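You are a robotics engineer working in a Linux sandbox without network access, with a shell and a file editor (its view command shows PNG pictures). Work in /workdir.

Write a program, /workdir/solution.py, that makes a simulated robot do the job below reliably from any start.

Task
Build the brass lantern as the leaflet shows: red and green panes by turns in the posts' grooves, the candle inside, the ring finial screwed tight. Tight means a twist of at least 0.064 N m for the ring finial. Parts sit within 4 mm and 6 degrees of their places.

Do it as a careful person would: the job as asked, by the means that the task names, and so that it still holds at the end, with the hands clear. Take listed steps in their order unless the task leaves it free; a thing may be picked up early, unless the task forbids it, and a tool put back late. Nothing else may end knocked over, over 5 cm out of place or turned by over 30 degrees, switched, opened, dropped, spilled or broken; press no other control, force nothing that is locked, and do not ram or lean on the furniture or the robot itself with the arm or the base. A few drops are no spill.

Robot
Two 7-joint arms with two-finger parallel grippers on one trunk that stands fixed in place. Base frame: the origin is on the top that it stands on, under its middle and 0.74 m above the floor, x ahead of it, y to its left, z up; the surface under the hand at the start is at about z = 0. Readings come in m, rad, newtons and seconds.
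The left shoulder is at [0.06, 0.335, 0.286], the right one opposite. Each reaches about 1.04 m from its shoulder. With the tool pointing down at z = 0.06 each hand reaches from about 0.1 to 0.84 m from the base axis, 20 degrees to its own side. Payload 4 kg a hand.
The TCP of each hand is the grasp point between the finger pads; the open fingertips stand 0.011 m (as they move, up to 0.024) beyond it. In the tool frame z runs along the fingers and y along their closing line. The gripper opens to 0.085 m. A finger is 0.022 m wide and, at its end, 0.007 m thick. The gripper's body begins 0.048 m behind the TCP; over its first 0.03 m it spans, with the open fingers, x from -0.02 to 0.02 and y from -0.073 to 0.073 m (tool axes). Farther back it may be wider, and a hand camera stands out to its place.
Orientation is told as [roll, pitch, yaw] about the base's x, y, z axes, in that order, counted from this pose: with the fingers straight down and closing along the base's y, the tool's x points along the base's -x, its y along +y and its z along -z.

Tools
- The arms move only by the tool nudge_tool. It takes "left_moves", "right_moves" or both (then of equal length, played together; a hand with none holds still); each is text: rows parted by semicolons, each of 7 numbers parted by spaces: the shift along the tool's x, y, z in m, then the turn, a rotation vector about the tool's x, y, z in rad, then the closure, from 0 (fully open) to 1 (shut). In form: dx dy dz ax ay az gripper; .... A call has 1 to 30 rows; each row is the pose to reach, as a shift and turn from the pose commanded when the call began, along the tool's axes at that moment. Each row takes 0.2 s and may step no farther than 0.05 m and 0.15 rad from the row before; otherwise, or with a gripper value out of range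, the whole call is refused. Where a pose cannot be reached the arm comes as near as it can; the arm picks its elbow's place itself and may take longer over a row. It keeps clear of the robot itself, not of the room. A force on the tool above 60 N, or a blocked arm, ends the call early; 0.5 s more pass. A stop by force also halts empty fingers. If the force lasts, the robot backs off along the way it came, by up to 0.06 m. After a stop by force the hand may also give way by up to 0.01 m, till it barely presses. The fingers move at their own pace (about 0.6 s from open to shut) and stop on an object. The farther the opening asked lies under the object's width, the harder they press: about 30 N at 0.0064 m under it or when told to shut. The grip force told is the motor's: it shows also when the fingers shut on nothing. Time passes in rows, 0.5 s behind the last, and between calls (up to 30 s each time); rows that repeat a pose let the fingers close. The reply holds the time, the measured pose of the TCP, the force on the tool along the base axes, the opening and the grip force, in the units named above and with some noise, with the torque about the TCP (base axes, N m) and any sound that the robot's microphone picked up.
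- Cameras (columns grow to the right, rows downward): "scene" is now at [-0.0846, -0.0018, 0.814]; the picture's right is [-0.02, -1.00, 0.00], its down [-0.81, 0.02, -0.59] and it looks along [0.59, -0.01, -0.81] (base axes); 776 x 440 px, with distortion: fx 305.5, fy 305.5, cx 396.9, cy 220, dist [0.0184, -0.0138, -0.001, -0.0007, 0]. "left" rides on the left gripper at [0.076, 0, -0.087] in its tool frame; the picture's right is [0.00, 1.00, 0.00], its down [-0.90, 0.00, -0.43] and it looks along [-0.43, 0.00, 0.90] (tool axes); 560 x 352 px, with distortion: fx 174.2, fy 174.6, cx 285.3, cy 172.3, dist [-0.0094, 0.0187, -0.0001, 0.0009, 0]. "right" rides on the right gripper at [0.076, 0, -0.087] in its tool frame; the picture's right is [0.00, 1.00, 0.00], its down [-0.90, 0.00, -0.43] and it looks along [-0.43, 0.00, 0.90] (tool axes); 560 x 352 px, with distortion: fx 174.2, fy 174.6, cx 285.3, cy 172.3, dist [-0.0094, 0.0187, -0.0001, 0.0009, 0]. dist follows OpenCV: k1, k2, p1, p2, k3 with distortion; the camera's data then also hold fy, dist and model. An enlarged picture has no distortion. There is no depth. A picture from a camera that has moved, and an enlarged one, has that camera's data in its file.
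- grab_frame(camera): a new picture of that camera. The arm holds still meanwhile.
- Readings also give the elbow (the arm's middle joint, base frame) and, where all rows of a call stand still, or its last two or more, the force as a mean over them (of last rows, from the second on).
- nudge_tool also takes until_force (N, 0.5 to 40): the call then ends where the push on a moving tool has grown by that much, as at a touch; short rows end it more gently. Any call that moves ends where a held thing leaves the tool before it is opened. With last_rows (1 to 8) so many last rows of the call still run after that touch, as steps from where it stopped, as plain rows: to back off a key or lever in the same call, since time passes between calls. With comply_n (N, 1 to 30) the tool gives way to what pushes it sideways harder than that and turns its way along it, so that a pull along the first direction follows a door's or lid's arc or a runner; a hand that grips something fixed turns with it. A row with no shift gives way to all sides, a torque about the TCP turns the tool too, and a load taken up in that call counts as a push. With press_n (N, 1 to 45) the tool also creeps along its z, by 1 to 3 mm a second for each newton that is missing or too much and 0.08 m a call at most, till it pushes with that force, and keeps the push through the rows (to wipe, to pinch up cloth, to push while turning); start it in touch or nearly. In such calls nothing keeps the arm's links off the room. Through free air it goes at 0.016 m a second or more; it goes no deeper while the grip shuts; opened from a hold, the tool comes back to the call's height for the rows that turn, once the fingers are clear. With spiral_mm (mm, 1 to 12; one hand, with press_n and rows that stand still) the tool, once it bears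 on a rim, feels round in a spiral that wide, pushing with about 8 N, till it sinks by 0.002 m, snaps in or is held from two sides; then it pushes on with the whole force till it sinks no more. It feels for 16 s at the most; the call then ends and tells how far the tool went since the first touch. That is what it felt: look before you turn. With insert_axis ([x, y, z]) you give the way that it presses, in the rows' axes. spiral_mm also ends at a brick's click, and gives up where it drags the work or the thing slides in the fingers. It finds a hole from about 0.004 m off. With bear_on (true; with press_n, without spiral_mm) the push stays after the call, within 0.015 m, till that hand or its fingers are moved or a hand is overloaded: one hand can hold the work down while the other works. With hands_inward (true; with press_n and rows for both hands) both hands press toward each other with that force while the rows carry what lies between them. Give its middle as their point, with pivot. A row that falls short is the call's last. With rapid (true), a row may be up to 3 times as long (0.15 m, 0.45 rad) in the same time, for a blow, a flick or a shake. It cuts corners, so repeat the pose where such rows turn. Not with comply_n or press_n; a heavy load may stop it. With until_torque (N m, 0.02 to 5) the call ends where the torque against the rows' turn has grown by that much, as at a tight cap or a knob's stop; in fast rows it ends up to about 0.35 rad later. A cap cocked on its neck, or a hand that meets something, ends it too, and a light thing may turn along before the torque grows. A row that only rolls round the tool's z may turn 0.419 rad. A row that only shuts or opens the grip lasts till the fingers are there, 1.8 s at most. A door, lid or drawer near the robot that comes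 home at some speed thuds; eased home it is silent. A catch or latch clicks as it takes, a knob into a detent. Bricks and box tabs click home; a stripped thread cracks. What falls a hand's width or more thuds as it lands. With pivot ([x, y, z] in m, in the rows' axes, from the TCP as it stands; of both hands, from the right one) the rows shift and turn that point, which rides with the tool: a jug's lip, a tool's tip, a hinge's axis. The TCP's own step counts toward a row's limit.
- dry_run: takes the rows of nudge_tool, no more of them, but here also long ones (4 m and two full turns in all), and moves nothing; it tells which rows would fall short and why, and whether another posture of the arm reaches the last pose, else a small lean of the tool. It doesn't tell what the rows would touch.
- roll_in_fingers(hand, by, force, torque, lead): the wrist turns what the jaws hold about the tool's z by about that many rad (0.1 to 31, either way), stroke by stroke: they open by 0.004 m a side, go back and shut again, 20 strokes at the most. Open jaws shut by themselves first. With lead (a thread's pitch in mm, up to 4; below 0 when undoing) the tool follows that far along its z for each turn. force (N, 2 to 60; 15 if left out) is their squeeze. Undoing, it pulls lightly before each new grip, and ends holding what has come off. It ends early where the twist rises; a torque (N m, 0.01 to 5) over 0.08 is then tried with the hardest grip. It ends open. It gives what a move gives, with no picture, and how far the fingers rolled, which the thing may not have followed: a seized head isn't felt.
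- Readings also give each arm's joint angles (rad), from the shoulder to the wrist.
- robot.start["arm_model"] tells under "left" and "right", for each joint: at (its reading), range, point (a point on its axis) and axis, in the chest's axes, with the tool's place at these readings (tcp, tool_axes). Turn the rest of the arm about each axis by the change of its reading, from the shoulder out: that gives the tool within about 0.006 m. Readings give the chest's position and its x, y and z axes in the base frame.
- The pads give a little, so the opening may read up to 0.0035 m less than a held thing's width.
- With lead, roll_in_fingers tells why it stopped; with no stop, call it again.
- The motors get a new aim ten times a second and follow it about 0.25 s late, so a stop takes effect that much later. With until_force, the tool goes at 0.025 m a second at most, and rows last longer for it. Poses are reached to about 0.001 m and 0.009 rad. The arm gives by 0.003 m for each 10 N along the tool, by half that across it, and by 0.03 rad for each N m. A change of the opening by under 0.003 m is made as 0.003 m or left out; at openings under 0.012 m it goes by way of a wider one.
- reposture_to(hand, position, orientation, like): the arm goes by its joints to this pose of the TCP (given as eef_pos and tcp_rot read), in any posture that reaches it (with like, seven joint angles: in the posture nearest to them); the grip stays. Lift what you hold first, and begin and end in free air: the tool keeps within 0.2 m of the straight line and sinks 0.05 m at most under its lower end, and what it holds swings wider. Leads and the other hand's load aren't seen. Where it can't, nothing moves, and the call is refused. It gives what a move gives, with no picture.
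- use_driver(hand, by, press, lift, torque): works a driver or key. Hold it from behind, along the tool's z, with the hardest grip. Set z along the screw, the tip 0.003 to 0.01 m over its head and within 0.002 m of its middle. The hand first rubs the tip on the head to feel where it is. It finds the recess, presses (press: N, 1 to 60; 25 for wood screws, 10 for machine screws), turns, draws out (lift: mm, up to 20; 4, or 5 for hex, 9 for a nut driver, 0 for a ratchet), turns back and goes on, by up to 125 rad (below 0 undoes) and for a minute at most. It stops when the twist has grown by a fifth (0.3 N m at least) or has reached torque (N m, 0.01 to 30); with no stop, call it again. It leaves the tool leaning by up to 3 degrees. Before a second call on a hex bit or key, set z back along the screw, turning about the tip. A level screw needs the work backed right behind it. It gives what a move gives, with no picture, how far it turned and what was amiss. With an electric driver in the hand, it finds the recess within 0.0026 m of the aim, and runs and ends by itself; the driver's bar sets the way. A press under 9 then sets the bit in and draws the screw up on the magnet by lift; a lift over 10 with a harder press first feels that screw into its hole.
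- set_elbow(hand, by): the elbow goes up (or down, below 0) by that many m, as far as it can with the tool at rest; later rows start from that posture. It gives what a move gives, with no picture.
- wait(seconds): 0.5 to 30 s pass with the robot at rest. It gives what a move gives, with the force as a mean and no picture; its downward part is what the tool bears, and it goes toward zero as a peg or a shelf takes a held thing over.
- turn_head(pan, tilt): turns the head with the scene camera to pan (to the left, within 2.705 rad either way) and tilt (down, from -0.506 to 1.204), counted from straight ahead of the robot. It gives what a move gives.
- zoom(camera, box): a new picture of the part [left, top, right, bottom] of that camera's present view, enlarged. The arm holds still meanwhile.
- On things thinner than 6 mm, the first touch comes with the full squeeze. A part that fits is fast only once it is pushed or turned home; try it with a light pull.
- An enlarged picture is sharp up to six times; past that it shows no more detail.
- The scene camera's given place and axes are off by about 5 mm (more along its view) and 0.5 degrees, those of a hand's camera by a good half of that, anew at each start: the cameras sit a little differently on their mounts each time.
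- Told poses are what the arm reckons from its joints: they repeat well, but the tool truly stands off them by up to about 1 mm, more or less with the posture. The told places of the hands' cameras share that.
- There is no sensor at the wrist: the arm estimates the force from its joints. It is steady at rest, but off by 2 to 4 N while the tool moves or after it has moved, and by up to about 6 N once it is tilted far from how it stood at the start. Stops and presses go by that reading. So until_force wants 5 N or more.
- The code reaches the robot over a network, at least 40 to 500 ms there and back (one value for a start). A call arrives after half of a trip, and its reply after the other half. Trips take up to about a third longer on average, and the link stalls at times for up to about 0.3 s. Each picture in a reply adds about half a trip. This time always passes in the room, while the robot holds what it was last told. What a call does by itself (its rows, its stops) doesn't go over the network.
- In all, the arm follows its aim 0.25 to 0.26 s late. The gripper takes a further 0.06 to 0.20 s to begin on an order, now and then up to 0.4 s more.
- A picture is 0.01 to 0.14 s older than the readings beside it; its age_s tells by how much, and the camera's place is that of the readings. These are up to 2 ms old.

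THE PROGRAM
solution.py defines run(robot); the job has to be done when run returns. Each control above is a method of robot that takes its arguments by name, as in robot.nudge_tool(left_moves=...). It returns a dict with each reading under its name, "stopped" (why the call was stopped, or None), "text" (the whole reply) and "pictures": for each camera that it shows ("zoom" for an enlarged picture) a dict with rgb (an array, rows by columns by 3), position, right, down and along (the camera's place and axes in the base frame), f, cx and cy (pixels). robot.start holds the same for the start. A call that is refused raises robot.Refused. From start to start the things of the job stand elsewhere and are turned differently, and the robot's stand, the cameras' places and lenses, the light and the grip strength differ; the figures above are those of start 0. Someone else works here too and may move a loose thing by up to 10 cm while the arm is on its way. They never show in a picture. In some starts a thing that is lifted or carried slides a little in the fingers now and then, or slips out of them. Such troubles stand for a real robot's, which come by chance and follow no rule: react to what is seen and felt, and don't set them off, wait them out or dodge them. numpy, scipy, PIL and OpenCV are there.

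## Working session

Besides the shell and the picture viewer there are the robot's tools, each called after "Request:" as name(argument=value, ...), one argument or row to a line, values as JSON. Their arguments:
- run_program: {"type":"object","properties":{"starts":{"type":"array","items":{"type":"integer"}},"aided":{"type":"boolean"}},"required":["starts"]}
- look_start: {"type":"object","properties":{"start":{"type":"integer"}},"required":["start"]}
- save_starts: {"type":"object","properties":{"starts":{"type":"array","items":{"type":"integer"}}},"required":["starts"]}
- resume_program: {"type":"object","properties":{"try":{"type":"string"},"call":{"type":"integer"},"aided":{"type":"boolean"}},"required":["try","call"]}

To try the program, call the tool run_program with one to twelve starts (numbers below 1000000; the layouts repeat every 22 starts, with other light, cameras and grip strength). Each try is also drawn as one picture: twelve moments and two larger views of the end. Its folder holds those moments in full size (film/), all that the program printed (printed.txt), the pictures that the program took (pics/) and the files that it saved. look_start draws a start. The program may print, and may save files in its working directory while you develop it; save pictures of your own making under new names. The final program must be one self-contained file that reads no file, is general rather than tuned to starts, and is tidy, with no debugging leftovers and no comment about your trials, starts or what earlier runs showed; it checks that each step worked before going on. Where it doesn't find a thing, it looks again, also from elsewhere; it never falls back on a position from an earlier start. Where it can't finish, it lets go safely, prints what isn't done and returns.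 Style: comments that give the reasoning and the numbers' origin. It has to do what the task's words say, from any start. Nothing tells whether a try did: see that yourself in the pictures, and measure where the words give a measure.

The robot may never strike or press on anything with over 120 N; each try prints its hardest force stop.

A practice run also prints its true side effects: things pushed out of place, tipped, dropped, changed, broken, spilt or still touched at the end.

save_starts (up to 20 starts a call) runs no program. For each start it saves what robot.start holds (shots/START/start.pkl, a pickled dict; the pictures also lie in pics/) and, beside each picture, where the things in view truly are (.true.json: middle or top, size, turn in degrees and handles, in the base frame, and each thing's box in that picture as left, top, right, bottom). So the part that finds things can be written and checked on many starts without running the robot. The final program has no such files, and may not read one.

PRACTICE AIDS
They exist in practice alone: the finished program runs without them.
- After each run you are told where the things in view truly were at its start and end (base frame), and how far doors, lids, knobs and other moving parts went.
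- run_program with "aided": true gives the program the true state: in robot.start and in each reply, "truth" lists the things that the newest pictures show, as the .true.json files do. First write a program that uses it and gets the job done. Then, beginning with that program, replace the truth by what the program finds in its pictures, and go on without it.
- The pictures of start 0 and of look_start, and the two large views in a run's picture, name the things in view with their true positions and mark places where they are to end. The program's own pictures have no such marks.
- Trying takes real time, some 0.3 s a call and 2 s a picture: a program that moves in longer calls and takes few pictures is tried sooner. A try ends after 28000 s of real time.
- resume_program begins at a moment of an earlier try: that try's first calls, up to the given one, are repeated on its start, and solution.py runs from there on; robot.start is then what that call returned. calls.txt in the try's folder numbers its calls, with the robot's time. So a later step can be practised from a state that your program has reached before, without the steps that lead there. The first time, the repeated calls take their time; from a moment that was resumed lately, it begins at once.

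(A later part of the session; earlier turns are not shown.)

```bash
cd /workdir && cat dev/src/t_a.py && wc -l dev/src/*.py && cat dev/src/e_job.py
```

```text
def angles(j, h, tag):
    base = j.base[h]; v = h.look(apply(lift(0.12) @ base, np.vstack([CROWN.corners, [(0, 0, 0.145)]])), 0.003); r = []
    for shape, z in ((CROWN, .12), (ROOF, .134), (draw_finial(True), .208)):
        T = base @ lift(z); fin = shape.name == 'finial'
        poses = turned(T, T[:3, 3], np.outer(np.arange(0, PI, .1) if fin else np.arange(-.3, .11, .03), UP))
        s, U = locate([v], shape, T, poses, grid(0.005, 0.0015), (0.003, 0.003, 0.001 if fin else 0.0005, 0.01, 0.01, 5)); mark([v], shape, U)
        r.append((s, inv(base) @ U))
    note(tag, "tool %.1f" % np.degrees(split(h.T)[1]), " | ".join("%.2f %s" % (s, show(U)) for s, U in r))
    return [yaw_of(U) for s, U in r]
def run(robot):
    if robot.start["clock"] < 500:
        j = restore(robot, S6)
        while j.undone()[0].part is not ROOF_PART: j.persist(j.place_next)
        j.park(j.busy); return
    j = restore(robot, S3); h = j.right; h.opening = 0.042
    def tz(D, tag):
        r = h.send([D] * 4); note(tag, "M", r["right_ft_torque"], "F", r["right_ft_force"]); return r["right_ft_torque"][2]
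    h.go(tool(h.T[:3, 3], PI)); angles(j, h, "start")
    for a in (0.1, -0.1, 0.03, -0.03, 0.1): z0 = tz(turn(a), "free %.2f" % a)
    h.grip(0); tz(np.eye(4), "gripped"); angles(j, h, "gripped")
    for k in range(24):
        z = tz(turn(0.05), "on"); angles(j, h, "on")
        if abs(z - z0) > 0.13: break
    for k in range(12):
        tz(turn(-0.04), "back")
        if angles(j, h, "back")[0] > -0.01: break
    h.grip(0.05); tz(np.eye(4), "open"); angles(j, h, "open")
    h.go(lift(0.06) @ h.T); angles(j, h, "up"); j.park(h)
   86 dev/src/a_head.py
  276 dev/src/b_shapes.py
  242 dev/src/c_vision.py
  174 dev/src/d_hand.py
  785 dev/src/e_job.py
   28 dev/src/t_a.py
    8 dev/src/t_fin.py
   30 dev/src/t_gen.py
   15 dev/src/t_x.py
   53 dev/src/z_dev.py
 1697 total

# ------------------------------------------------------------------------------------- parts

def spun(poses, period, step):
    return [turn(angle) @ T for T in poses for angle in np.arange(0, period - 1e-6, step)]


def turned(T, pivot, rotations):
    """The pose turned about a point by each of the rotation vectors."""
    return [pose(pivot, rotation) @ pose(-pivot) @ T for rotation in rotations]


def lying(radius, middle):
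    """On its side, with its top toward +x and its own x upward."""
    return pose((0, 0, radius), (0, PI / 2, 0)) @ lift(-middle) @ turn(PI)


def lies(T):
    return tilt_of(T) > 1


def from_above(height, count, x=0.0, first=0.0):
    return [tool((x, 0, height), first + k * 2 * PI / count) for k in range(count)]


class Part:
    """A kind of part: how to spot it and how to take it.

    `rests` pairs the shapes to search for with the poses in which it comes, `falls` with those in
    which it may lie after a fall. The fingers, open by `opening`, take it from above at one of
    the `grasps`, where it is `width` wide. It enters its seat by `depth`. One that lies on its
    side is taken at its `waist`, so far from its foot, where it is `girth` wide.
    """

    def __init__(self, shape, rests, falls=(), grasps=(), width=0, opening=OPEN, depth=0, waist=0, girth=0):
        self.shape, self.name, self.rests, self.falls = shape, shape.name, list(rests), list(falls)
        self.grasps, self.width, self.opening, self.depth = grasps, width, opening, depth
        self.waist, self.girth = waist, girth or width
        self.racked = shape.top[2] > 0.09  # posts and panes cannot stand by themselves

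    def face_up(self, T):
        """A lying part's pose, rolled to have its x upward like `lying`; a pane goes by its faces."""
        rolls = (-PI / 2, PI / 2) if self.shape.colour in PANES else np.arange(360) * PI / 180
        return max((T @ turn(roll) for roll in rolls), key=lambda U: U[2, 0])

    def side_grasp(self, angle):
        """For the part as `lying` has it: the tool at that angle to its axis, the camera toward its top.

        The fingertips' lowest corner stays 1.5 mm above what a round part lies on.
        """
        beyond = (self.width / 2 - 0.0015 - 0.011 * abs(np.cos(angle))) / np.sin(angle)
        return tool((0, 0, self.waist), 0, (0, angle, 0)) @ lift(beyond - finger_reach(self.girth))


# Loose parts lie on the table or on a tray 8 mm high, or lean on a tray's edge; so the search is 4 mm up.
HALFWAY = lift(0.004)
BASE_PART = Part(BASE, [(BASE, spun([lift(0)], SIXTH, PI / 45))])
CUP_PART = Part(CUP, [(CUP, [HALFWAY] + spun([pose((0, 0, 0.006), (0.35, 0, 0))], 2 * PI, PI / 4))],
                [(CUP, spun([HALFWAY @ lying(0.015, 0.014)], 2 * PI, PI / 9))],
                from_above(0.036, 24), width=0.030, opening=0.052, depth=0.008, waist=0.017)
CANDLE_PART = Part(CANDLE, [(draw_top("candle", "wax", ring(10.5, 61.5), 0), [HALFWAY]),
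                            (CANDLE, spun([HALFWAY @ lying(0.0105, 0.03)], PI, PI / 18))], [],
                   from_above(0.064, 24), width=0.021, opening=0.042, depth=0.0223, waist=0.04)
# A post lies on its inner side, on a groove or on a flank.
POST_FALLS = [HALFWAY @ lying(height, 0.06) @ turn(roll)
              for height, roll in ((0.0096, 0), (0.0112, 1.05), (0.0112, -1.05), (0.0063, 2.47), (0.0063, -2.47))]
POST_PART = Part(POST, [(POST, spun([lift(0.009)], 2 * PI, PI / 9))], [(POST, spun(POST_FALLS, 2 * PI, PI / 24))],
                 from_above(0.117, 2, -0.0016, PI / 2), width=0.0156, opening=0.034, depth=0.013,
                 waist=0.045, girth=0.02)
PANE_PARTS = [Part(shape, [(draw_pane(colour, False), spun([lift(0.008)], PI, PI / 24))],
                   [(draw_pane(colour, False), spun([HALFWAY @ lying(0.0015, 0.05) @ turn(PI / 2)], PI, PI / 30))],
                   from_above(0.105, 2), width=0.0032, opening=0.020, depth=0.104, waist=0.035, girth=0.05)
              for colour, shape in PANES.items()]
CROWN_PART = Part(CROWN, [(CROWN, spun([HALFWAY], SIXTH, PI / 45))], [],
                  from_above(0.029, 6), width=0.080, depth=0.010)
ROOF_PART = Part(ROOF, [(ROOF, spun([HALFWAY], SIXTH, PI / 30))], [],
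                 from_above(0.083, 6), width=0.0225, opening=0.042, depth=0.0133)
FINIAL_PART = Part(FINIAL, [(draw_finial(True), spun([HALFWAY], PI, PI / 8) + spun(
    [HALFWAY @ lying(0.0139, 0.02) @ turn(roll) for roll in (0, -1, 1)], 2 * PI, PI / 9))], [],
                   from_above(0.035, 24), width=0.0278, opening=0.050, depth=0.012, waist=0.02)

GOOD = 0.38  # a fit on the right thing scores 0.45 to 0.9, one on chance edges about 0.3
CLEAR = 0.54  # in a survey, folds of cloth and the leaflet's drawings score up to about this
HOVER = 0.015  # a held part waits so far over its seat, in case it has slid down in the fingers
SLANT = np.radians(65)  # a lying part is stood up with the tool 25 degrees off upright, then 25 off level

# How far a thing may be from where it is thought to be: three shifts, then three turns.
FIXED = (1e-5,) * 6
ON_TABLE = (0.005, 0.005, 0.0002, 0.002, 0.002, 0.03)
IN_RACK = (0.01, 0.01, 0.0005, 0.01, 0.01, 0.2)
LOOSE = (0.01, 0.01, 0.005, 0.2, 0.2, 0.2)
IN_SEAT = (0.002, 0.002, 0.001, 0.02, 0.02, 0.05)
HELD_FAST = (0.0005, 0.0008, 0.0005, 0.005, 0.005, 0.01)
HELD_SLID = (0.004, 0.001, 0.004, 0.01, 0.04, 0.02)
HELD_TOUCHED = (0.005, 0.001, 0.0005, 0.005, 0.008, 0.01)


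class Piece:
    """A place in the lantern: the part for it, its seat on the base, and the pieces that form the seat."""

    def __init__(self, part, seat, bearers=()):
        self.part, self.shape, self.seat, self.bearers = part, part.shape, seat, bearers
        self.T = seat  # where it was last seen, on the base
        self.done = False


def leaflet():
    """The pieces in the leaflet's order. The sockets lie 62 mm from the base's middle."""
    cup = Piece(CUP_PART, lift(0.012))
    candle = Piece(CANDLE_PART, lift(0.018), [cup])
    posts = [Piece(POST_PART, turn(k * SIXTH) @ pose((0.062, 0, 0.013))) for k in range(6)]
    between = pose((0.062 * np.cos(PI / 6), 0, 0.026)) @ turn(PI / 2)
    panes = [Piece(PANE_PARTS[k % 2], turn((k + 0.5) * SIXTH) @ between, [posts[k], posts[(k + 1) % 6]])
             for k in range(6)]
    crown = Piece(CROWN_PART, lift(0.120), posts)
    roof = Piece(ROOF_PART, lift(0.134), [crown])
    return [cup, candle, *posts, *panes, crown, roof, Piece(FINIAL_PART, lift(0.208), [roof])]


# --------------------------------------------------------------------------------------- job

class Job:
    def __init__(self, robot):
        self.robot = robot
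        self.hands = self.left, self.right = Hand(robot, "left"), Hand(robot, "right")
        self.busy = self.left
        self.pieces = leaflet()
        self.base = {}      # by hand, since the two arms' reckonings differ by 2 to 3 mm
        self.loose = {piece.part: [] for piece in self.pieces}  # by part: (score, pose) as last seen
        self.lost_at = {}   # by part: the y near which to look for it first
        self.rejected = []  # (part, place) of finds that a closer look did not bear out
        self.holders = []   # where the posts stood
        self.home = {}      # by part: an empty place in its rack
        self.shaken = False  # whether what is built has to be looked over
        self.dropped = None  # the piece that was last let go of without being seen in its seat

    # ---- the hands

    def use(self, hand):
        """One hand works at a time; the other waits at its side of the table."""
        if hand is not self.busy:
            self.park(self.busy)
        self.busy = hand
        return hand

    @staticmethod
    def park(hand):
        hand.travel(tool((0.45, 0.45 * hand.side, 0.33), PI), OPEN)

    def lantern(self, hand, without=None):
        """What is built so far as (shape, pose) in that hand's reckoning, the base first."""
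        base = self.base[hand]
        return [(BASE, base)] + [(piece.shape, base @ piece.T) for piece in self.pieces
                                 if piece.done and piece is not without]

    def things(self, hand):
        return self.lantern(hand) + [(part.shape, T) for part, finds in self.loose.items() for _, T in finds]

    def obstacles(self, hand):
        things = self.things(hand) + [(HOLDER, T) for T in self.holders]
        return np.vstack([apply(T, np.vstack([shape.points[::3], shape.corners])) for shape, T in things])

    @staticmethod
    def cost(hand, T, opening, obstacles):
        """The strain of a pose, and 0.1 more for each mm that it comes nearer than 12 mm to other things."""
        own = apply(inv(T), obstacles)
        room = min(WRIST.clearance(own) - 0.008, draw_fingers(round(opening / MM)).clearance(own))
        return hand.strain(T) + 100 * max(0.012 - room, 0)

    # ---- finding

    def survey(self, x, y):
        """Two pictures of the table round that place from 13 cm apart; gives them and the places in them."""
        hand = self.busy
        corners = [(x + dx, y + dy, 0.02) for dx in (-0.215, 0.2) for dy in (-0.22, 0.22)]
        views = []
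        for dx, dy in sorted(((0.02, -0.06), (-0.03, 0.06)), key=lambda d: abs(y + d[1] - hand.T[1, 3])):
            hand.travel(hand.drawn_in(tool((x + dx, y + dy, 0.33), PI)))
            views.append(hand.look(corners, 0))
        return views, grid((0.2, 0.24), 0.003) + (x, y, 0)

    def spot(self, views, shifts, part, rests, count):
        """The likeliest poses of a part in a survey's pictures as (score, pose), `count` of them at most.

        A place where a closer look found nothing counts less, and after a second time not at all.
        """
        def near(T, place):
            return norm(apply(T, part.shape.middle) - place) < 0.027

        finds = []
        for shape, poses in rests:
            for score, T in search(views, shape, poses, shifts, 0.003, 12 * count, coloured=True):
                doubts = sum(other is part and near(T, place) for other, place in self.rejected)
                if score > 0.42 and doubts < 2:
                    finds.append((score - 0.1 * doubts, T))
        kept = []
        for score, T in sorted(finds, key=lambda f: -f[0]):
            if not any(near(T, apply(U, part.shape.middle)) for _, U in kept):
                kept.append((score, T))
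        note("survey", part.name, [(round(float(s), 2), show(T)) for s, T in kept[:count + 1]])
        return kept[:count]

    def find_parts(self, x, y, parts, fallen=False):
        """Surveys round that place and notes where the parts are; what is known is left out of the search."""
        hand = self.use(self.left if y > 0 else self.right)
        views, shifts = self.survey(x, y)
        for part in parts:
            self.loose[part] = []
            for view, (shape, T) in product(views, self.things(hand)):
                view.ignore(shape, T)
            count = sum(piece.part is part and not piece.done for piece in self.pieces)
            self.loose[part] = self.spot(views, shifts, part, part.rests + part.falls * fallen, count)
            self.lost_at[part] = y
            for _, T in self.loose[part]: mark(views, part.shape, T)

    def look_for(self, part):
        """Looks where the part was lost, then to either side of that, then nearer to the robot."""
        y = np.clip(self.lost_at[part], -0.35, 0.35)
        side = np.sign(y)
        for x, y in ((0.55, y), (0.55, y - 0.2 * side), (0.55, y + 0.15 * side), (0.38, 0.38 * side),
                     (0.55, y - 0.5 * side), (0.38, -0.38 * side)):
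            self.find_parts(x, y, [part], fallen=True)
            if self.loose[part]:
                return
        raise Trouble(f"no {part.name} is to be seen")

    def find_base(self):
        """The base's rough pose, turned as it was before if it has been seen before."""
        for y in (0.0, 0.15 * self.busy.side, -0.1 * self.busy.side):
            views, shifts = self.survey(0.55, y)
            for _, T in self.spot(views, shifts, BASE_PART, BASE_PART.rests, 1):
                return alike(BASE, T, next(iter(self.base.values()), T))
        raise Trouble("the base is not to be seen")

    @staticmethod
    def see_base(hand, rough):
        """A close picture of the base, which may be 15 mm and 2 degrees off; gives it and the base's pose."""
        view = hand.look(apply(rough, BASE.corners))
        score, T = locate([view], BASE, rough, turned(rough, rough[:3, 3], np.outer(np.arange(-2, 3), 0.02 * UP)),
                          grid(0.015, 0.0015), (0.01, 0.01, 0.01, 0.01, 0.01, 0.05))
        note("cal", round(score, 2), show(T))
        if score < GOOD:
            raise Trouble("the base is not where it was seen")
        return view, T

    def follow_base(self):
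        """Finds the base anew after it has been moved."""
        hand, rough = self.busy, self.find_base()
        hand.travel(hand.drawn_in(tool(rough[:3, 3] + (-0.04, 0, 0.2), PI)))
        view, T = self.see_base(hand, rough)
        _, T = refine([view], BASE, rough, (0.02, 0.02) + ON_TABLE[2:], start=T)
        moved = T @ inv(self.base[hand])
< truncated lines 293-537 >
...ambda c: demand(c[0], *self.loose[part][c[1]]))
        return hand, self.loose[part].pop(k)[1]

    def pick(self, piece):
        """Ends with a piece for that place hanging upright from the busy hand."""
        part = piece.part
        if all(score < CLEAR for score, _ in self.loose[part]):
            self.look_for(part)
        hand, T = self.assign(piece)
        self.use(hand)
        if part.racked and lies(T):
            return self.hand_over(hand, piece, T)
        views = []
        if not part.racked:
            if lies(T):
                T = self.raise_up(hand, part, T)
            T, view = self.recognise(hand, part, T, split(T @ self.choose_grasp(hand, piece, T))[1])
            if lies(T):
                self.loose[part] = [(1, T)]
                raise Trouble(f"the {part.name} lies on its side")
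            views = [view]
        T = self.measure(hand, part, T, split(T @ self.choose_grasp(hand, piece, T))[1], views)
        self.home[part] = T
        self.take(hand, part, T, self.choose_grasp(hand, piece, T))

    # ---- putting in

    @staticmethod
    def see_held(load, view):
        """Measures the load's pose in the fingers, where it may have slid or swung about the pads."""
        shape, T, pads = load.part.shape, view.tool @ load.held, view.tool @ lift(0.014)
        fast = refine([view], shape, T, HELD_FAST, frame=pads)
        swung = turned(T, pads[:3, 3], np.outer(np.linspace(-0.15, 0.15, 13), pads[:3, 1]))
        slid = locate([view], shape, T, swung, grid((0.008, 0.012), 0.0015, pads[:3, [0, 2]].T), HELD_SLID, pads)
        for score, U in (fast, slid): D = inv(pads) @ U @ inv(T) @ pads; note("held", round(score, 2), (D[:3, 3] * 1000).round(1), np.degrees(rotation_of(D)).round(1))
        # The freer fit always gains a little by chance; it must gain more than that.
        score, T = slid if slid[0] > fast[0] + 0.06 else fast
        mark([view], shape, T)
        if score > GOOD:
            load.held = inv(view.tool) @ T

    def see(self, hand, view, piece=None):
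        """Measures a built piece, or else the base, anew; gives the fit's score, or None if it is hidden."""
        shape, T = (piece.shape, self.base[hand] @ piece.T) if piece else (BASE, self.base[hand])
        others, view.blockers = view.blockers, []
        in_full = len(view.edges(shape, inv(view.T) @ T)[0])
        view.blockers = others + self.lantern(hand, piece)[piece is None:]
        score = None
        if len(view.edges(shape, inv(view.T) @ T)[0]) > np.clip(0.4 * in_full, 40, 150):
            poses = turned(T, T[:3, 3], np.outer((-0.03, 0, 0.03) if shape.period else (0,), UP))
            score, U = locate([view], shape, T, poses, grid(0.0046, 0.0015), IN_SEAT if piece else ON_TABLE)
            mark([view], shape, U)
            note("see", shape.name, round(score, 2), "top", ((apply(U, shape.top) - apply(T, shape.top)) * 1000).round(1), np.degrees(rotation_of(inv(T) @ U)).round(1))
            if score > GOOD and piece:
                piece.T = inv(self.base[hand]) @ U
            elif score > GOOD:
                self.base[hand] = U
        view.blockers = others
        return score

    def seat_for(self, hand, piece):
        """The seat in the hand's reckoning, moved by as much as the tops of the pieces that form it."""
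        shifts = [apply(bearer.T, bearer.shape.top) - apply(bearer.seat, bearer.shape.top) for bearer in piece.bearers]
        return self.base[hand] @ pose(np.mean(shifts or [np.zeros(3)], 0) * (1, 1, 0)) @ piece.seat

    def hover(self, hand, piece):
        """Brings the load close over its seat and looks at both; gives the view."""
        load, aim = hand.load, self.over_seat(hand, piece, hand.load.held)
        if norm((aim - hand.T)[:2, 3]) > 0.1:
            hand.travel(aim)
        else:
            hand.go(lift(max(aim[2, 3] - hand.T[2, 3], 0)) @ hand.T, aim)
        marks = [apply(self.base[hand] @ bearer.T, bearer.shape.corners) for bearer in piece.bearers]
        marks = marks or [apply(self.base[hand], BASE.corners)]
        view = hand.look(np.vstack(marks + [apply(hand.T @ load.held, piece.shape.corners)]), 0.008)
        if piece.part not in PANE_PARTS:
            self.see_held(load, view)
        view.blockers.append((piece.shape, view.tool @ load.held))
        for bearer in piece.bearers:
            self.see(hand, view, bearer)
        if not piece.bearers and (self.see(hand, view) or 0) < GOOD:
            raise Mishap("the base is not where it was")
        view.blockers.pop()
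        return view

    @staticmethod
    def feed_pane(hand, view, seat, attempt):
        """Gets a pane's foot into the two grooves; tells whether it is in.

        The grooves leave it only 0.8 mm either way along its width, but the posts lean aside at a
        touch. So it is tilted by 12 degrees, which makes one corner 10 mm lower than the other.
        That corner goes in 3 mm short of its post and then nudges the post away, which makes as
        much room for the other corner.
        """
        load = hand.load

        def foot(along, height, tilt=0.0, across=0.0):
            return seat @ pose((along, across, load.part.depth + height), (0, tilt, 0)) @ inv(load.held)

        side = min((1, -1), key=lambda side: hand.strain(foot(0, 0.012, 0.21 * side)))
        # Seen edge on, a slide down in the fingers looks like one along them; a touch on a post tells which.
        if not hand.feel(foot(-0.012 * side, HOVER - 0.002), foot(-0.012 * side, -0.012), pace=0.002):
            return False
        sunk = seat[2, 3] + load.part.depth - (hand.T @ load.held)[2, 3]
        T, pads = lift(sunk) @ view.tool @ load.held, view.tool @ lift(0.014)
        score, U = locate([view], load.part.shape, T, [T], grid((0.012, 0), 0.001, pads[:3, [0, 2]].T), HELD_TOUCHED, pads)
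        load.held = inv(view.tool) @ (U if score > GOOD else T)
        note("touched", round(sunk * 1000, 1), round(score, 2), (load.held[:3, 3] * 1000).round(1))
        mark([view], load.part.shape, U)
        # Later tries allow for an error across the groove, which is 4 mm wider than the pane is thick.
        across, tilt = (0, 0, 0.002, -0.002)[attempt % 4], 0.21 * side
        hand.go(lift(0.012) @ hand.T, foot(-0.003 * side, 0.011, tilt, across))
        return not hand.feel(foot(-0.003 * side, 0.008, tilt, across), foot(-0.003 * side, -0.0005, tilt, across),
                             foot(0.0027 * side, -0.0005, tilt, across), foot(0.0027 * side, -0.007, 0, across),
                             foot(0, -0.013))

    def insert(self, hand, piece):
        """Lowers the load into its seat by feel; after a miss it looks again, and then also feels round."""
        part, load = piece.part, hand.load
        # Halfway in, a part falls the rest of the way; the finial goes only as far as its thread.
        home = part.depth - 0.003 if part is FINIAL_PART else min(part.depth / 2, 0.008)
        for attempt in range(6):
            view = self.hover(hand, piece)
            seat = alike(piece.shape, self.seat_for(hand, piece), view.tool @ load.held)
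            if part in PANE_PARTS and not self.feed_pane(hand, view, seat, attempt):
                note("not fed", ((hand.T @ load.held - seat)[:3, 3] * 1000).round(1))
                continue
            goal = seat @ inv(load.held)
            if part in PANE_PARTS:
                hand.feel(lift(-0.008) @ goal)
            else:
                hand.go(lift(hand.T[2, 3] - goal[2, 3]) @ goal, lift(part.depth + 0.008) @ goal)
                hand.feel(lift(part.depth + 0.004) @ goal, lift(-0.008) @ goal)
                short = hand.T[2, 3] - goal[2, 3]
                if short > home and (attempt or short < part.depth - 0.001):
                    note("put first", part.name, ((hand.T - goal)[:3, 3] * 1000).round(1))
                    hand.feel_round()
                    hand.feel(lift(goal[2, 3] - 0.008 - hand.T[2, 3]) @ hand.T)
            note("put", part.name, ((hand.T - goal)[:3, 3] * 1000).round(1))
            if hand.T[2, 3] - goal[2, 3] < home:
                piece.T = inv(self.base[hand]) @ seat
                return
        raise Mishap(f"the {part.name} does not go into its seat")

    def screw(self, hand):
        dump(self, "screw")
        hand.load = None
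        for _ in range(4):
            reply = hand.read(self.robot.roll_in_fingers(hand=hand.name, by=4 * PI, force=15, torque=0.1, lead=1.0))
            hand.opening = hand.width
            hand.look(apply(hand.T, [(0, 0, -0.02), (0, 0, 0.25)]), 0.06)
            if reply["stopped"] or reply["fingers rolled"] < 12:
                break

    def is_seated(self, hand, piece):
        """Looks at a piece from close above, if need be from two more sides; tells whether it is there."""
        T = self.base[hand] @ piece.T
        yaw = split(hand.T)[1]
        for extra in (0, 1, -1):
            over = hand.drawn_in(tool(apply(T, piece.shape.top) + 0.055 * UP, yaw + extra))
            if norm((over - hand.T)[:2, 3]) > 0.03:
                hand.travel(over)
            else:
                hand.go(lift(max(over[2, 3] - hand.T[2, 3], 0)) @ hand.T, over)
            # The grooves and the ledge alone look a little like a pane; a true one scores over 0.7.
            least = 0.6 if piece.part in PANE_PARTS else 0.45
            if (self.see(hand, hand.look(apply(T, piece.shape.corners)), piece) or 0) > least:
                return True
        return False

    def place(self, piece):
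        """Fetches a part, seats it, lets go and checks it."""
        dump(self, piece.part)
        self.pick(piece)
        hand, self.dropped = self.busy, piece
        self.insert(hand, piece)
        if piece.part is FINIAL_PART:
            self.screw(hand)
        hand.grip(piece.part.opening)
        piece.done = self.is_seated(hand, piece)
        if not piece.done:
            raise Mishap(f"the {piece.part.name} is not in its seat")
        self.dropped = None
        for hand in self.hands:
            hand.skyline = max(hand.skyline, apply(piece.seat, piece.shape.top)[2])

    # ---- the whole job

    def let_go(self):
        """Puts back whatever the hands hold, and draws them back from what they were at."""
        for hand in sorted(self.hands, key=lambda hand: bool(hand.load)):
            if hand.load:
                self.use(hand)
                part, source, self.dropped = hand.load.part, hand.load.source, None
                self.set_down(hand, source, 0.035 if part.racked else 0.012)
                self.lost_at[part] = source[1, 3]
            elif hand is self.busy or abs(hand.T[1, 3]) < 0.35:
                hand.go(hand.drawn_in(hand.T @ lift(-0.04)) if hand.T[2, 3] > 0.25 else hand.T @ lift(-0.04))
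                if hand is not self.busy:
                    self.park(hand)

    def inspect(self):
        """After a mishap: is the base where it was, is all still in its seat, has the part fallen into its own?"""
        hand = self.busy
        pieces = [piece for piece in self.pieces if piece.done or piece is self.dropped]
        if hand.skyline > 0.14:
            pieces = [piece for piece in pieces if piece.seat[2, 3] > 0.1]  # the crown hides and holds the rest
        hand.travel(hand.drawn_in(tool(self.base[hand][:3, 3] + (-0.06, 0, hand.skyline + 0.1), PI)), OPEN)
        view = hand.look(apply(self.base[hand], np.vstack([BASE.corners, BASE.corners + hand.skyline * UP])))
        base_seen = (self.see(hand, view) or 0) > GOOD
        sure = [piece for piece in pieces if piece.done and (self.see(hand, view, piece) or 0) > 0.55]
        if not base_seen and not sure and hand.skyline < 0.14:
            self.follow_base()
        for piece in pieces:
            if piece not in sure:
                piece.done = self.is_seated(hand, piece)
        self.dropped = None

    def persist(self, step, *arguments):
        """Runs a step until it works, ten times at most; after trouble it first lets go and looks over the work."""
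        for attempt in range(10):
            try:
                if attempt:
                    self.let_go()
                if self.shaken and len(self.base) == 2:
                    self.inspect()
                self.shaken = False
                return step(*arguments)
            except (Trouble, self.robot.Refused) as trouble:
                print(f"Trouble: {trouble}.")
                note("TROUBLE", trouble)
                self.shaken |= isinstance(trouble, Mishap)
                if self.dropped:
                    self.lost_at[self.dropped.part] = self.busy.T[1, 3]
        raise Trouble("the same step failed ten times")

    def turn_hands(self):
        """Turns the hands so that their cameras look back over the table, which they then can see all of."""
        for hand in self.hands:
            hand.go(lift(max(0.36 - hand.T[2, 3], 0)) @ hand.T)
            hand.read(self.robot.reposture_to(hand=hand.name, position=[0.5, 0.38 * hand.side, 0.36],
                                              orientation=[0, 0, PI], like=[0, 0.4, 0, 1.3, 0, 1.4, 0]))

    def take_stock(self, hand, y, parts):
        """Calibrates a hand's camera on the base, and finds the parts on that hand's side."""
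        self.use(hand)
        self.calibrate(hand, self.find_base())
        self.find_parts(0.55, y, parts)

    def secure_finial(self):
        """The finial lies on its side and could roll off the table, so it is stood up before all else."""
        if not self.loose[FINIAL_PART]:
            self.look_for(FINIAL_PART)
        _, T = self.loose[FINIAL_PART].pop()
        self.loose[FINIAL_PART] = [(1, self.raise_up(self.use(self.right), FINIAL_PART, T))]

    def undone(self):
        return [piece for piece in self.pieces if not piece.done]

    def place_next(self):
        for piece in self.undone()[:1]:
            self.place(piece)

    def build(self):
        self.persist(self.turn_hands)
        self.persist(self.take_stock, self.left, 0.26, [CROWN_PART, *PANE_PARTS])
        self.persist(self.take_stock, self.right, -0.33, [POST_PART, ROOF_PART, CANDLE_PART, CUP_PART, FINIAL_PART])
        self.holders = [T for _, T in self.loose[POST_PART]]
        # The far sockets come first, while the left hand still has posts within its reach.
        self.pieces[2:8] = sorted(self.pieces[2:8], key=lambda post: -norm(self.right.stretch(self.base[self.right] @ post.seat)))
        self.persist(self.secure_finial)
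        self.carry_on()

    def carry_on(self):
        for _ in range(2 * len(self.pieces)):
            if self.undone():
                self.persist(self.place_next)
        self.persist(self.park, self.busy)


def run(robot):
    job = Job(robot)
    try:
        job.build()
    except Trouble:
        with suppress(Trouble):
            job.persist(lambda: (job.let_go(), job.park(job.busy)))
    if job.undone():
        print("Not done:", ", ".join(piece.part.name for piece in job.undone()))
```

```bash
cd /workdir && cat dev/src/a_head.py dev/src/d_hand.py dev/src/z_dev.py
```

```text
"""Builds the brass lantern: cup, candle, six posts, six panes, crown, roof, ring finial.

Every part is found by matching an edge model of it in the hand cameras' pictures. The right
hand takes what lies on the right (cup, candle, posts, roof, finial), the left hand the panes and
the crown. Before a part goes in, one picture shows both the part in the fingers and its seat,
so that slips in the grip and the arm's own errors drop out.

Lengths are in m, except in the parts' drawings, which are in mm. A pose is a 4 x 4 matrix.
"""
from contextlib import suppress
from functools import cache
from itertools import product

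import cv2
import numpy as np
from numpy.linalg import inv, norm
from scipy.optimize import least_squares
from scipy.spatial import ConvexHull
from scipy.spatial.transform import Rotation

MM = 1e-3
PI = np.pi
SIXTH = PI / 3
UP = np.array([0.0, 0.0, 1.0])


class Trouble(Exception):
    """A step did not work; the message says how."""


class Mishap(Trouble):
    """Something fell, stuck or was bumped, so what is already built may have suffered."""


# ---------------------------------------------------------------------------------- geometry

def pose(place=(0, 0, 0), rotation=(0, 0, 0)):
    T = np.eye(4)
    T[:3, :3] = cv2.Rodrigues(np.array(rotation, float))[0]
    T[:3, 3] = place
    return T


def turn(angle):
    return pose(rotation=(0, 0, angle))


def lift(height):
    return pose((0, 0, height))


def apply(T, points):
    return np.asarray(points, float) @ T[:3, :3].T + T[:3, 3]


def unit(v):
    return v / np.maximum(norm(v, axis=-1, keepdims=True), 1e-12)


def wrap(angle, period=2 * PI):
    return (angle + period / 2) % period - period / 2


def rotation_of(T):
    return Rotation.from_matrix(T[:3, :3]).as_rotvec()


def yaw_of(T):
    return np.arctan2(T[1, 0], T[0, 0])


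def tilt_of(T):
    return np.arccos(np.clip(T[2, 2], -1, 1))


def swing(a, b):
    """The shortest rotation vector that takes direction a to direction b."""
    axis = np.cross(a, b)
    return unit(axis) * np.arctan2(norm(axis), np.dot(a, b))


def grid(reach, step, axes=((1, 0, 0), (0, 1, 0))):
    """Shifts on a grid along two axes, up to `reach` (one figure or one for each) either way."""
    a, b = (np.arange(-int(r / step), int(r / step) + 1) * step for r in np.broadcast_to(reach, 2))
    return np.array(list(product(a, b))) @ np.array(axes, float)


# ------------------------------------------------------------------------------------- hands

DOWN = np.diag([-1.0, 1.0, -1.0, 1.0])  # the tool's axes at roll, pitch and yaw 0
OPEN = 0.085


def tool(place, yaw, lean=(0, 0, 0)):
    """The tool pointing down, turned by `yaw`, then leant over by a level rotation vector."""
    return pose(place, lean) @ turn(yaw) @ DOWN


def split(T):
    lean = swing(UP, -T[:3, 2])
    return T[:3, 3], yaw_of(pose(rotation=-lean) @ T @ DOWN), lean


class Load:
    """What a hand holds: the part, its pose in the tool's frame, and where it can be put back."""

    def __init__(self, part, held, width, source):
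        self.part, self.held, self.width, self.source = part, held, width, source


class Hand:
    """One arm with its gripper and its camera."""

    def __init__(self, robot, name):
        self.robot, self.name = robot, name
        self.side = 1 if name == "left" else -1
        self.shoulder = np.array([0.06, 0.335 * self.side, 0.286])
        self.fix = np.eye(4)  # from the camera's told pose to its true one
        self.opening = OPEN
        self.load = None
        self.skyline = 0.13  # the top of the tallest thing on its ways: at first the posts
        self.read(robot.start)
        self.lens = robot.grab_frame(camera=name)["pictures"][name]
        self.mounts = [inv(self.T) @ View(self.lens).told]

    def read(self, reply):
        rotation = Rotation.from_euler("xyz", reply[self.name + "_tcp_rot"]).as_rotvec()
        self.T = pose(reply[self.name + "_eef_pos"], rotation) @ DOWN
        self.width = reply[self.name + "_grip_width"]
        self.joints = reply[self.name + "_joint angles"]
        return reply

    @property
    def mount(self):
        """The camera's told pose on the tool, averaged because each reading of the tool is noisy."""
        mean = np.mean(self.mounts, 0)
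        return pose(mean[:3, 3], rotation_of(mean))

    def winding(self, T):
        """How far the last joint is from the middle of its range at that pose, and the yaw unwrapped.

        The middle is where the camera faces nearly away from the shoulder; the joint turns
        3.05 rad either way.
        """
        place, yaw, _ = split(T)
        middle = np.arctan2(*(place - self.shoulder)[1::-1]) + 2.87 * self.side
        return wrap(yaw - middle), middle + wrap(yaw - middle)

    def rows(self, steps):
        rows = [(*D[:3, 3], *rotation_of(D), 1 - self.opening / OPEN) for D in steps]
        return {self.name + "_moves": ";".join(" ".join(f"{value:.5f}" for value in row) for row in rows)}

    def send(self, steps, **options):
        reply = self.read(self.robot.nudge_tool(**self.rows(steps), **options))
        if self.load and self.width < self.load.width / 2:
            load, self.load = self.load, None
            raise Mishap(f"the {load.part.name} slipped out of the {self.name} hand")
        if any("out of reach" in key for key in reply):
            raise Trouble(f"the {self.name} hand cannot reach its aim")
        return reply

    def path(self, poses, pace, rest=0):
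        """Rows along straight lines through the poses, turning the way that the wrist can go."""
        rows, last = [], self.T
        for T in poses:
            a, b = (np.r_[split(P)[0], self.winding(P)[1], split(P)[2]] for P in (last, T))
            d = b - a
            n = int(max(norm(d[:3]) / pace, (abs(d[3]) + norm(d[4:])) / 0.14) + 0.999)
            rows += [tool(x[:3], x[3], x[4:]) for x in np.linspace(a, b, n + 1)[1:]] + [T] * rest
            last = T
        return rows

    def go(self, *poses, pace=0.045):
        rows, start = self.path(poses, pace) or [self.T], self.T
        for k in range(0, len(rows), 30):
            stopped = self.send([inv(start) @ T for T in rows[k:k + 30]])["stopped"]
            if stopped:
                raise Mishap(f"the {self.name} hand was stopped: {stopped}")
            start = rows[k:k + 30][-1]

    def stretch(self, T):
        """From the shoulder to the wrist, which lies 0.31 m behind the TCP; the arm spans 0.735 m."""
        return apply(T, (0, 0, -0.31)) - self.shoulder

    def strain(self, T):
        """How awkward a pose is; it grows steeply near the end of the wrist's or the arm's range."""
        winding, stretch = abs(self.winding(T)[0]), abs(norm(self.stretch(T)) - 0.53)
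        return 0.05 * winding + 5 * max(winding - 2.55, 0) + stretch + 40 * max(stretch - 0.18, 0)

    def drawn_in(self, T):
        """The pose moved level toward the shoulder as far as need be to leave 2.5 cm of reach."""
        arm = self.stretch(T)
        excess = norm(arm[:2]) - np.sqrt(0.71 ** 2 - arm[2] ** 2)
        return pose(-max(excess, 0) * unit(arm * (1, 1, 0))) @ T

    def climb(self, T, height):
        """The way up from a pose: clear of its place, then upright, then inward if the arm is too short."""
        place, yaw, lean = split(T)
        way = []
        if norm(lean) > 0.15:
            way = [lift(0.04) @ T]
            T = tool(place + 0.1 * UP, yaw)
            way.append(T)
        top = lift(max(height - T[2, 3], 0)) @ T
        arm = self.stretch(T)
        room = np.sqrt(max(0.725 ** 2 - norm(arm[:2]) ** 2, 0)) - arm[2]
        return way + [lift(np.clip(room, 0, top[2, 3] - T[2, 3])) @ T, self.drawn_in(top)]

    def arch(self, start, end):
        """Up, across with the fingertips or their load 3 cm above everything, and down."""
        hang = apply(self.load.held, self.load.part.shape.corners)[:, 2].max() if self.load else 0
        height = max(self.skyline + max(hang, 0.04) + 0.03, end[2, 3])
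        return self.climb(start, height) + self.climb(end, height)[::-1] + [end]

    def travel(self, T, opening=None):
        self.opening = self.opening if opening is None else opening
        self.go(*self.arch(self.T, T))

    def reaches(self, *poses):
        """Whether the arm could travel to the poses one after the other."""
        way = [T for a, b in zip((self.T,) + poses, poses) for T in self.arch(a, b)]
        rows = self.path(way, 0.045)
        keep = set(np.linspace(0, len(rows) - 1, 30 - len(poses)).astype(int))
        keep |= {int(np.argmin([norm(row - T) for row in rows])) for T in poses}
        reply = self.robot.dry_run(**self.rows([inv(self.T) @ rows[k] for k in sorted(keep)]))
        return "every row is in reach" in reply["text"]

    def feel(self, *poses, force=7, pace=0.003):
        """Moves slowly through the poses; tells whether it touched something on the way.

        The force reading is off by up to 4 N in motion, hence the 7 N. The arm lags, so it rests
        for a row at each pose.
        """
        length = sum(norm((b - a)[:3, 3]) for a, b in zip((self.T,) + poses, poses))
        rows = self.path(poses, max(pace, length / (30 - 3 * len(poses))), rest=1)
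        return bool(self.send([inv(self.T) @ T for T in rows], until_force=force)["stopped"])

    def feel_round(self):
        """Presses lightly on a rim and circles until the load sinks in."""
        self.send([np.eye(4)] * 3, press_n=8, spiral_mm=3)

    def grip(self, opening):
        self.opening, self.load = opening, None
        self.send([np.eye(4)])

    def look(self, points, margin=0.01):
        """An enlarged picture that takes in the points; its .tool is where the tool then stands."""
        lens = View(self.lens)
        seen = apply(inv(self.T @ self.mount @ self.fix), np.atleast_2d(points))
        pixels, border = lens.pixels(seen), lens.f * margin / max(seen[:, 2].min(), 0.05)
        low, high = pixels.min(0) - border, pixels.max(0) + border
        half = lens.size * np.clip(((high - low) / lens.size).max(), 1 / 6, 0.98) / 2
        middle = np.clip((low + high) / 2, half, lens.size - half)
        box = [round(value) for value in (*(middle - half), *(middle + half))]
        view = View(self.robot.zoom(camera=self.name, box=box)["pictures"]["zoom"], self.fix)
        self.mounts.append(inv(self.T) @ view.told)
        view.tool = self.T = view.told @ inv(self.mount)
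        view.blockers = [(draw_fingers(round(self.width / MM)), view.tool)]
        return view



# ---- dev hooks
import pickle, time, traceback
np.set_printoptions(precision=4, suppress=True, linewidth=200)
LOG = open("log.txt", "w"); SHOTS = []; CALLS = [0, 0.0]; JOB = []
def note(*a): print("[%d %.0f]" % tuple(CALLS), *a, file=LOG, flush=True)
def show(T): return "%s y%.1f t%.1f" % ((T[:3, 3] * 1000).round(1), np.degrees(yaw_of(T)), np.degrees(tilt_of(T)))
def mark(views, shape, T):
    for v in views: v.marks.append((shape.name, T, v.pixels(v.edges(shape, inv(v.T) @ T)[1])))
ALL = [BASE_PART, CUP_PART, CANDLE_PART, POST_PART, *PANE_PARTS, CROWN_PART, ROOF_PART, FINIAL_PART]; STATES = {}
def dump(j, what):
    L = lambda T: np.round(T, 6).tolist()
    STATES[CALLS[0]] = dict(busy=j.busy.name, base={h.name: L(T) for h, T in j.base.items()}, hands={h.name: (L(h.fix), h.opening, h.skyline) for h in j.hands},
        pieces=[(L(p.seat), L(p.T), p.done) for p in j.pieces], loose={p.name: L([T for _, T in Ts]) for p, Ts in j.loose.items()}, holders=L(j.holders),
        home={p.name: L(T) for p, T in j.home.items()}, lost={p.name: float(y) for p, y in j.lost_at.items()})
    note("STATE", getattr(what, "name", what)); pickle.dump(STATES, open("states.pkl", "wb"))
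def restore(robot, s):
    j = Job(robot); A = np.array; P = {p.name: p for p in ALL}; j.busy = getattr(j, s["busy"])
    j.base = {getattr(j, n): A(T) for n, T in s["base"].items()}; j.holders = list(A(s["holders"]))
    for n, (fix, o, l) in s["hands"].items(): h = getattr(j, n); h.fix, h.opening, h.skyline = A(fix), o, l
    old = list(j.pieces)
    for k, (seat, T, done) in enumerate(s["pieces"]):
        p = j.pieces[k] = min(old, key=lambda p: norm(p.seat - A(seat))); p.T, p.done = A(T), done
    j.loose = {P[n]: [(0.7, T) for T in A(Ts)] for n, Ts in s["loose"].items()}
    j.home = {P[n]: A(T) for n, T in s["home"].items()}; j.lost_at = {P[n]: y for n, y in s["lost"].items()}
    return j
_look = Hand.look
def look(self, *a, **k):
    v = _look(self, *a, **k); v.marks = []
    SHOTS.append(dict(rgb=v.rgb, f=v.f, cx=v.centre[0], cy=v.centre[1], position=v.told[:3, 3], right=v.told[:3, 0], down=v.told[:3, 1],
                      along=v.told[:3, 2], fix=self.fix, tool=v.tool, width=self.width, hand=self.name, marks=v.marks, call=CALLS[0]))
    return v
Hand.look = look
class Spy:
    def __init__(s, robot): s.robot = robot; s.start = robot.start; s.Refused = robot.Refused
    def __getattr__(s, name):
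        def call(**k):
            r = getattr(s.robot, name)(**k); CALLS[0] += 1; CALLS[1] = r.get("clock", CALLS[1])
            h = "left" if "left_moves" in k or k.get("hand") == "left" else "right"
            odd = [x for x in r if x.split("_")[0] not in ("left", "right") and "joints allow" not in x and "stopped" not in x and x not in ("stopped", "text", "clock", "pictures", "truth", "chest position", "chest axes", "head pan, tilt")]
            if name not in ("zoom", "grab_frame", "dry_run"):
                note("   .", name[:5], h[0], np.array(r[h + "_eef_pos"]), "F", r[h + "_ft_force"], "M", r[h + "_ft_torque"], "w", r[h + "_grip_width"], "q7", r[h + "_joint angles"][6],
                     (r["stopped"] or "")[:90], {x: r[x] for x in odd} or "")
            if name in ("roll_in_fingers", "dry_run") or "spiral_mm" in k or "press_n" in k: note("   T", [l for l in r["text"].split("\n") if l.split("_")[0] not in ("left", "right") and not l.startswith(("chest", "head", "clock"))])
            return r
        return call
_run = run
def run(robot):
    t = time.time()
    try: _run(Spy(robot))
    except Exception: note(traceback.format_exc()); print(traceback.format_exc()[-90:])
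    pickle.dump(SHOTS, open("shots.pkl", "wb")); note("end real", round(time.time() - t), "cpu", round(time.process_time()))
```

Request:
resume_program(
  try="018_start6",
  call=163,
  aided=true,
)

```text
start 6: the program ran to its end; ended at 586 s after 131 calls; force stops 0; side effects: none; picture: runs/019_start6/film.png
truly, at the start (base frame, m): lantern base middle [0.576, 0.072, 0.013], turned -168.0 degrees; grooved post middle [0.451, -0.21, 0.067], turned 0.0 degrees; grooved post middle [0.45, -0.157, 0.067], turned 0.0 degrees; grooved post middle [0.45, -0.104, 0.067], turned 0.0 degrees; grooved post middle [0.507, -0.21, 0.067], turned 0.0 degrees; grooved post middle [0.506, -0.157, 0.067], turned 0.0 degrees; grooved post middle [0.506, -0.104, 0.067], turned 0.0 degrees; red pane middle [0.613, 0.236, 0.058], turned 88.0 degrees; green pane middle [0.543, 0.239, 0.058], turned 88.0 degrees; red pane middle [0.578, 0.238, 0.058], turned 88.0 degrees; green pane middle [0.473, 0.241, 0.058], turned 88.0 degrees; red pane middle [0.438, 0.242, 0.058], turned 88.0 degrees; green pane middle [0.508, 0.24, 0.058], turned 88.0 degrees; candle cup middle [0.633, -0.28, 0.022], turned -152.0 degrees; lantern candle middle [0.572, -0.202, 0.039], turned -143.0 degrees; lantern crown middle [0.627, 0.391, 0.022], turned -140.0 degrees
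truly, at the end (base frame, m): lantern base middle [0.576, 0.072, 0.013], turned -168.0 degrees; grooved post middle [0.616, 0.028, 0.071], turned -48.0 degrees; grooved post middle [0.594, 0.129, 0.071], turned 72.0 degrees; grooved post middle [0.635, 0.085, 0.071], turned 12.0 degrees; grooved post middle [0.536, 0.116, 0.071], turned 132.0 degrees; grooved post middle [0.558, 0.015, 0.071], turned -107.0 degrees; grooved post middle [0.517, 0.059, 0.071], turned -168.0 degrees; red pane middle [0.587, 0.02, 0.076], turned -168.0 degrees; green pane middle [0.627, 0.055, 0.076], turned 72.0 degrees; red pane middle [0.525, 0.089, 0.076], turned 71.0 degrees; green pane middle [0.565, 0.125, 0.076], turned -168.0 degrees; red pane middle [0.615, 0.108, 0.076], turned 133.0 degrees; green pane middle [0.536, 0.036, 0.076], turned 132.0 degrees; candle cup middle [0.576, 0.072, 0.026], turned -139.0 degrees; lantern candle middle [0.576, 0.072, 0.049], turned -131.0 degrees; lantern crown middle [0.576, 0.072, 0.134], turned -168.0 degrees
```

Request:
resume_program(
  try="018_start3",
  call=329,
  aided=true,
)

```text
start 3: the program ran to its end; ended at 716 s after 3 calls; force stops 0; side effects: none; picture: runs/020_start3/film.png
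truly, at the start (base frame, m): lantern base middle [0.453, -0.001, 0.013], turned 2.0 degrees; grooved post middle [0.45, -0.26, 0.067], turned 0.0 degrees; grooved post middle [0.45, -0.207, 0.067], turned 0.0 degrees; grooved post middle [0.45, -0.154, 0.067], turned 0.0 degrees; grooved post middle [0.506, -0.26, 0.067], turned 0.0 degrees; grooved post middle [0.506, -0.207, 0.067], turned 0.0 degrees; grooved post middle [0.506, -0.154, 0.067], turned 0.0 degrees; red pane middle [0.62, 0.201, 0.058], turned 91.0 degrees; green pane middle [0.55, 0.201, 0.058], turned 91.0 degrees; red pane middle [0.585, 0.201, 0.058], turned 91.0 degrees; green pane middle [0.48, 0.2, 0.058], turned 91.0 degrees; red pane middle [0.445, 0.2, 0.058], turned 91.0 degrees; green pane middle [0.515, 0.2, 0.058], turned 91.0 degrees; candle cup middle [0.677, -0.402, 0.014], turned -135.0 degrees; lantern candle middle [0.626, -0.302, 0.039], turned -27.0 degrees; lantern crown middle [0.591, 0.383, 0.021], turned 43.0 degrees
truly, at the end (base frame, m): lantern base middle [0.453, -0.001, 0.013], turned 2.0 degrees; grooved post middle [0.481, 0.051, 0.071], turned 61.0 degrees; grooved post middle [0.512, 0.0, 0.071], turned 1.0 degrees; grooved post middle [0.422, 0.049, 0.071], turned 122.0 degrees; grooved post middle [0.394, -0.003, 0.072], turned -179.0 degrees; red pane middle [0.407, 0.024, 0.076], turned 61.0 degrees; green pane middle [0.452, 0.052, 0.076], turned -179.0 degrees; red pane middle [0.498, 0.026, 0.076], turned 120.0 degrees; green pane middle [0.519, 0.197, 0.058], turned 90.0 degrees; lantern crown middle [0.453, -0.001, 0.134], turned -2.0 degrees; lantern dome middle [0.453, -0.001, 0.175], turned -64.0 degrees; ring finial middle [0.453, -0.001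, 0.236], turned -4.0 degrees; lantern leaflet middle [0.231, 0.042, 0.133], turned 85.0 degrees; napkin middle [0.315, 0.538, 0.017], its own corners [[0.322, 0.506, 0.001], [0.235, 0.534, 0.001], [0.31, 0.463, 0.027], [0.434, 0.485, 0.002]], 25% lying open; post board middle [0.527, -0.26, 0.011], turned 91.0 degrees; pane board middle [0.532, 0.29, 0.011], turned 90.0 degrees
name} hand cannot reach its aim")
<run_path>.Trouble: the right hand cannot reach its aim
```

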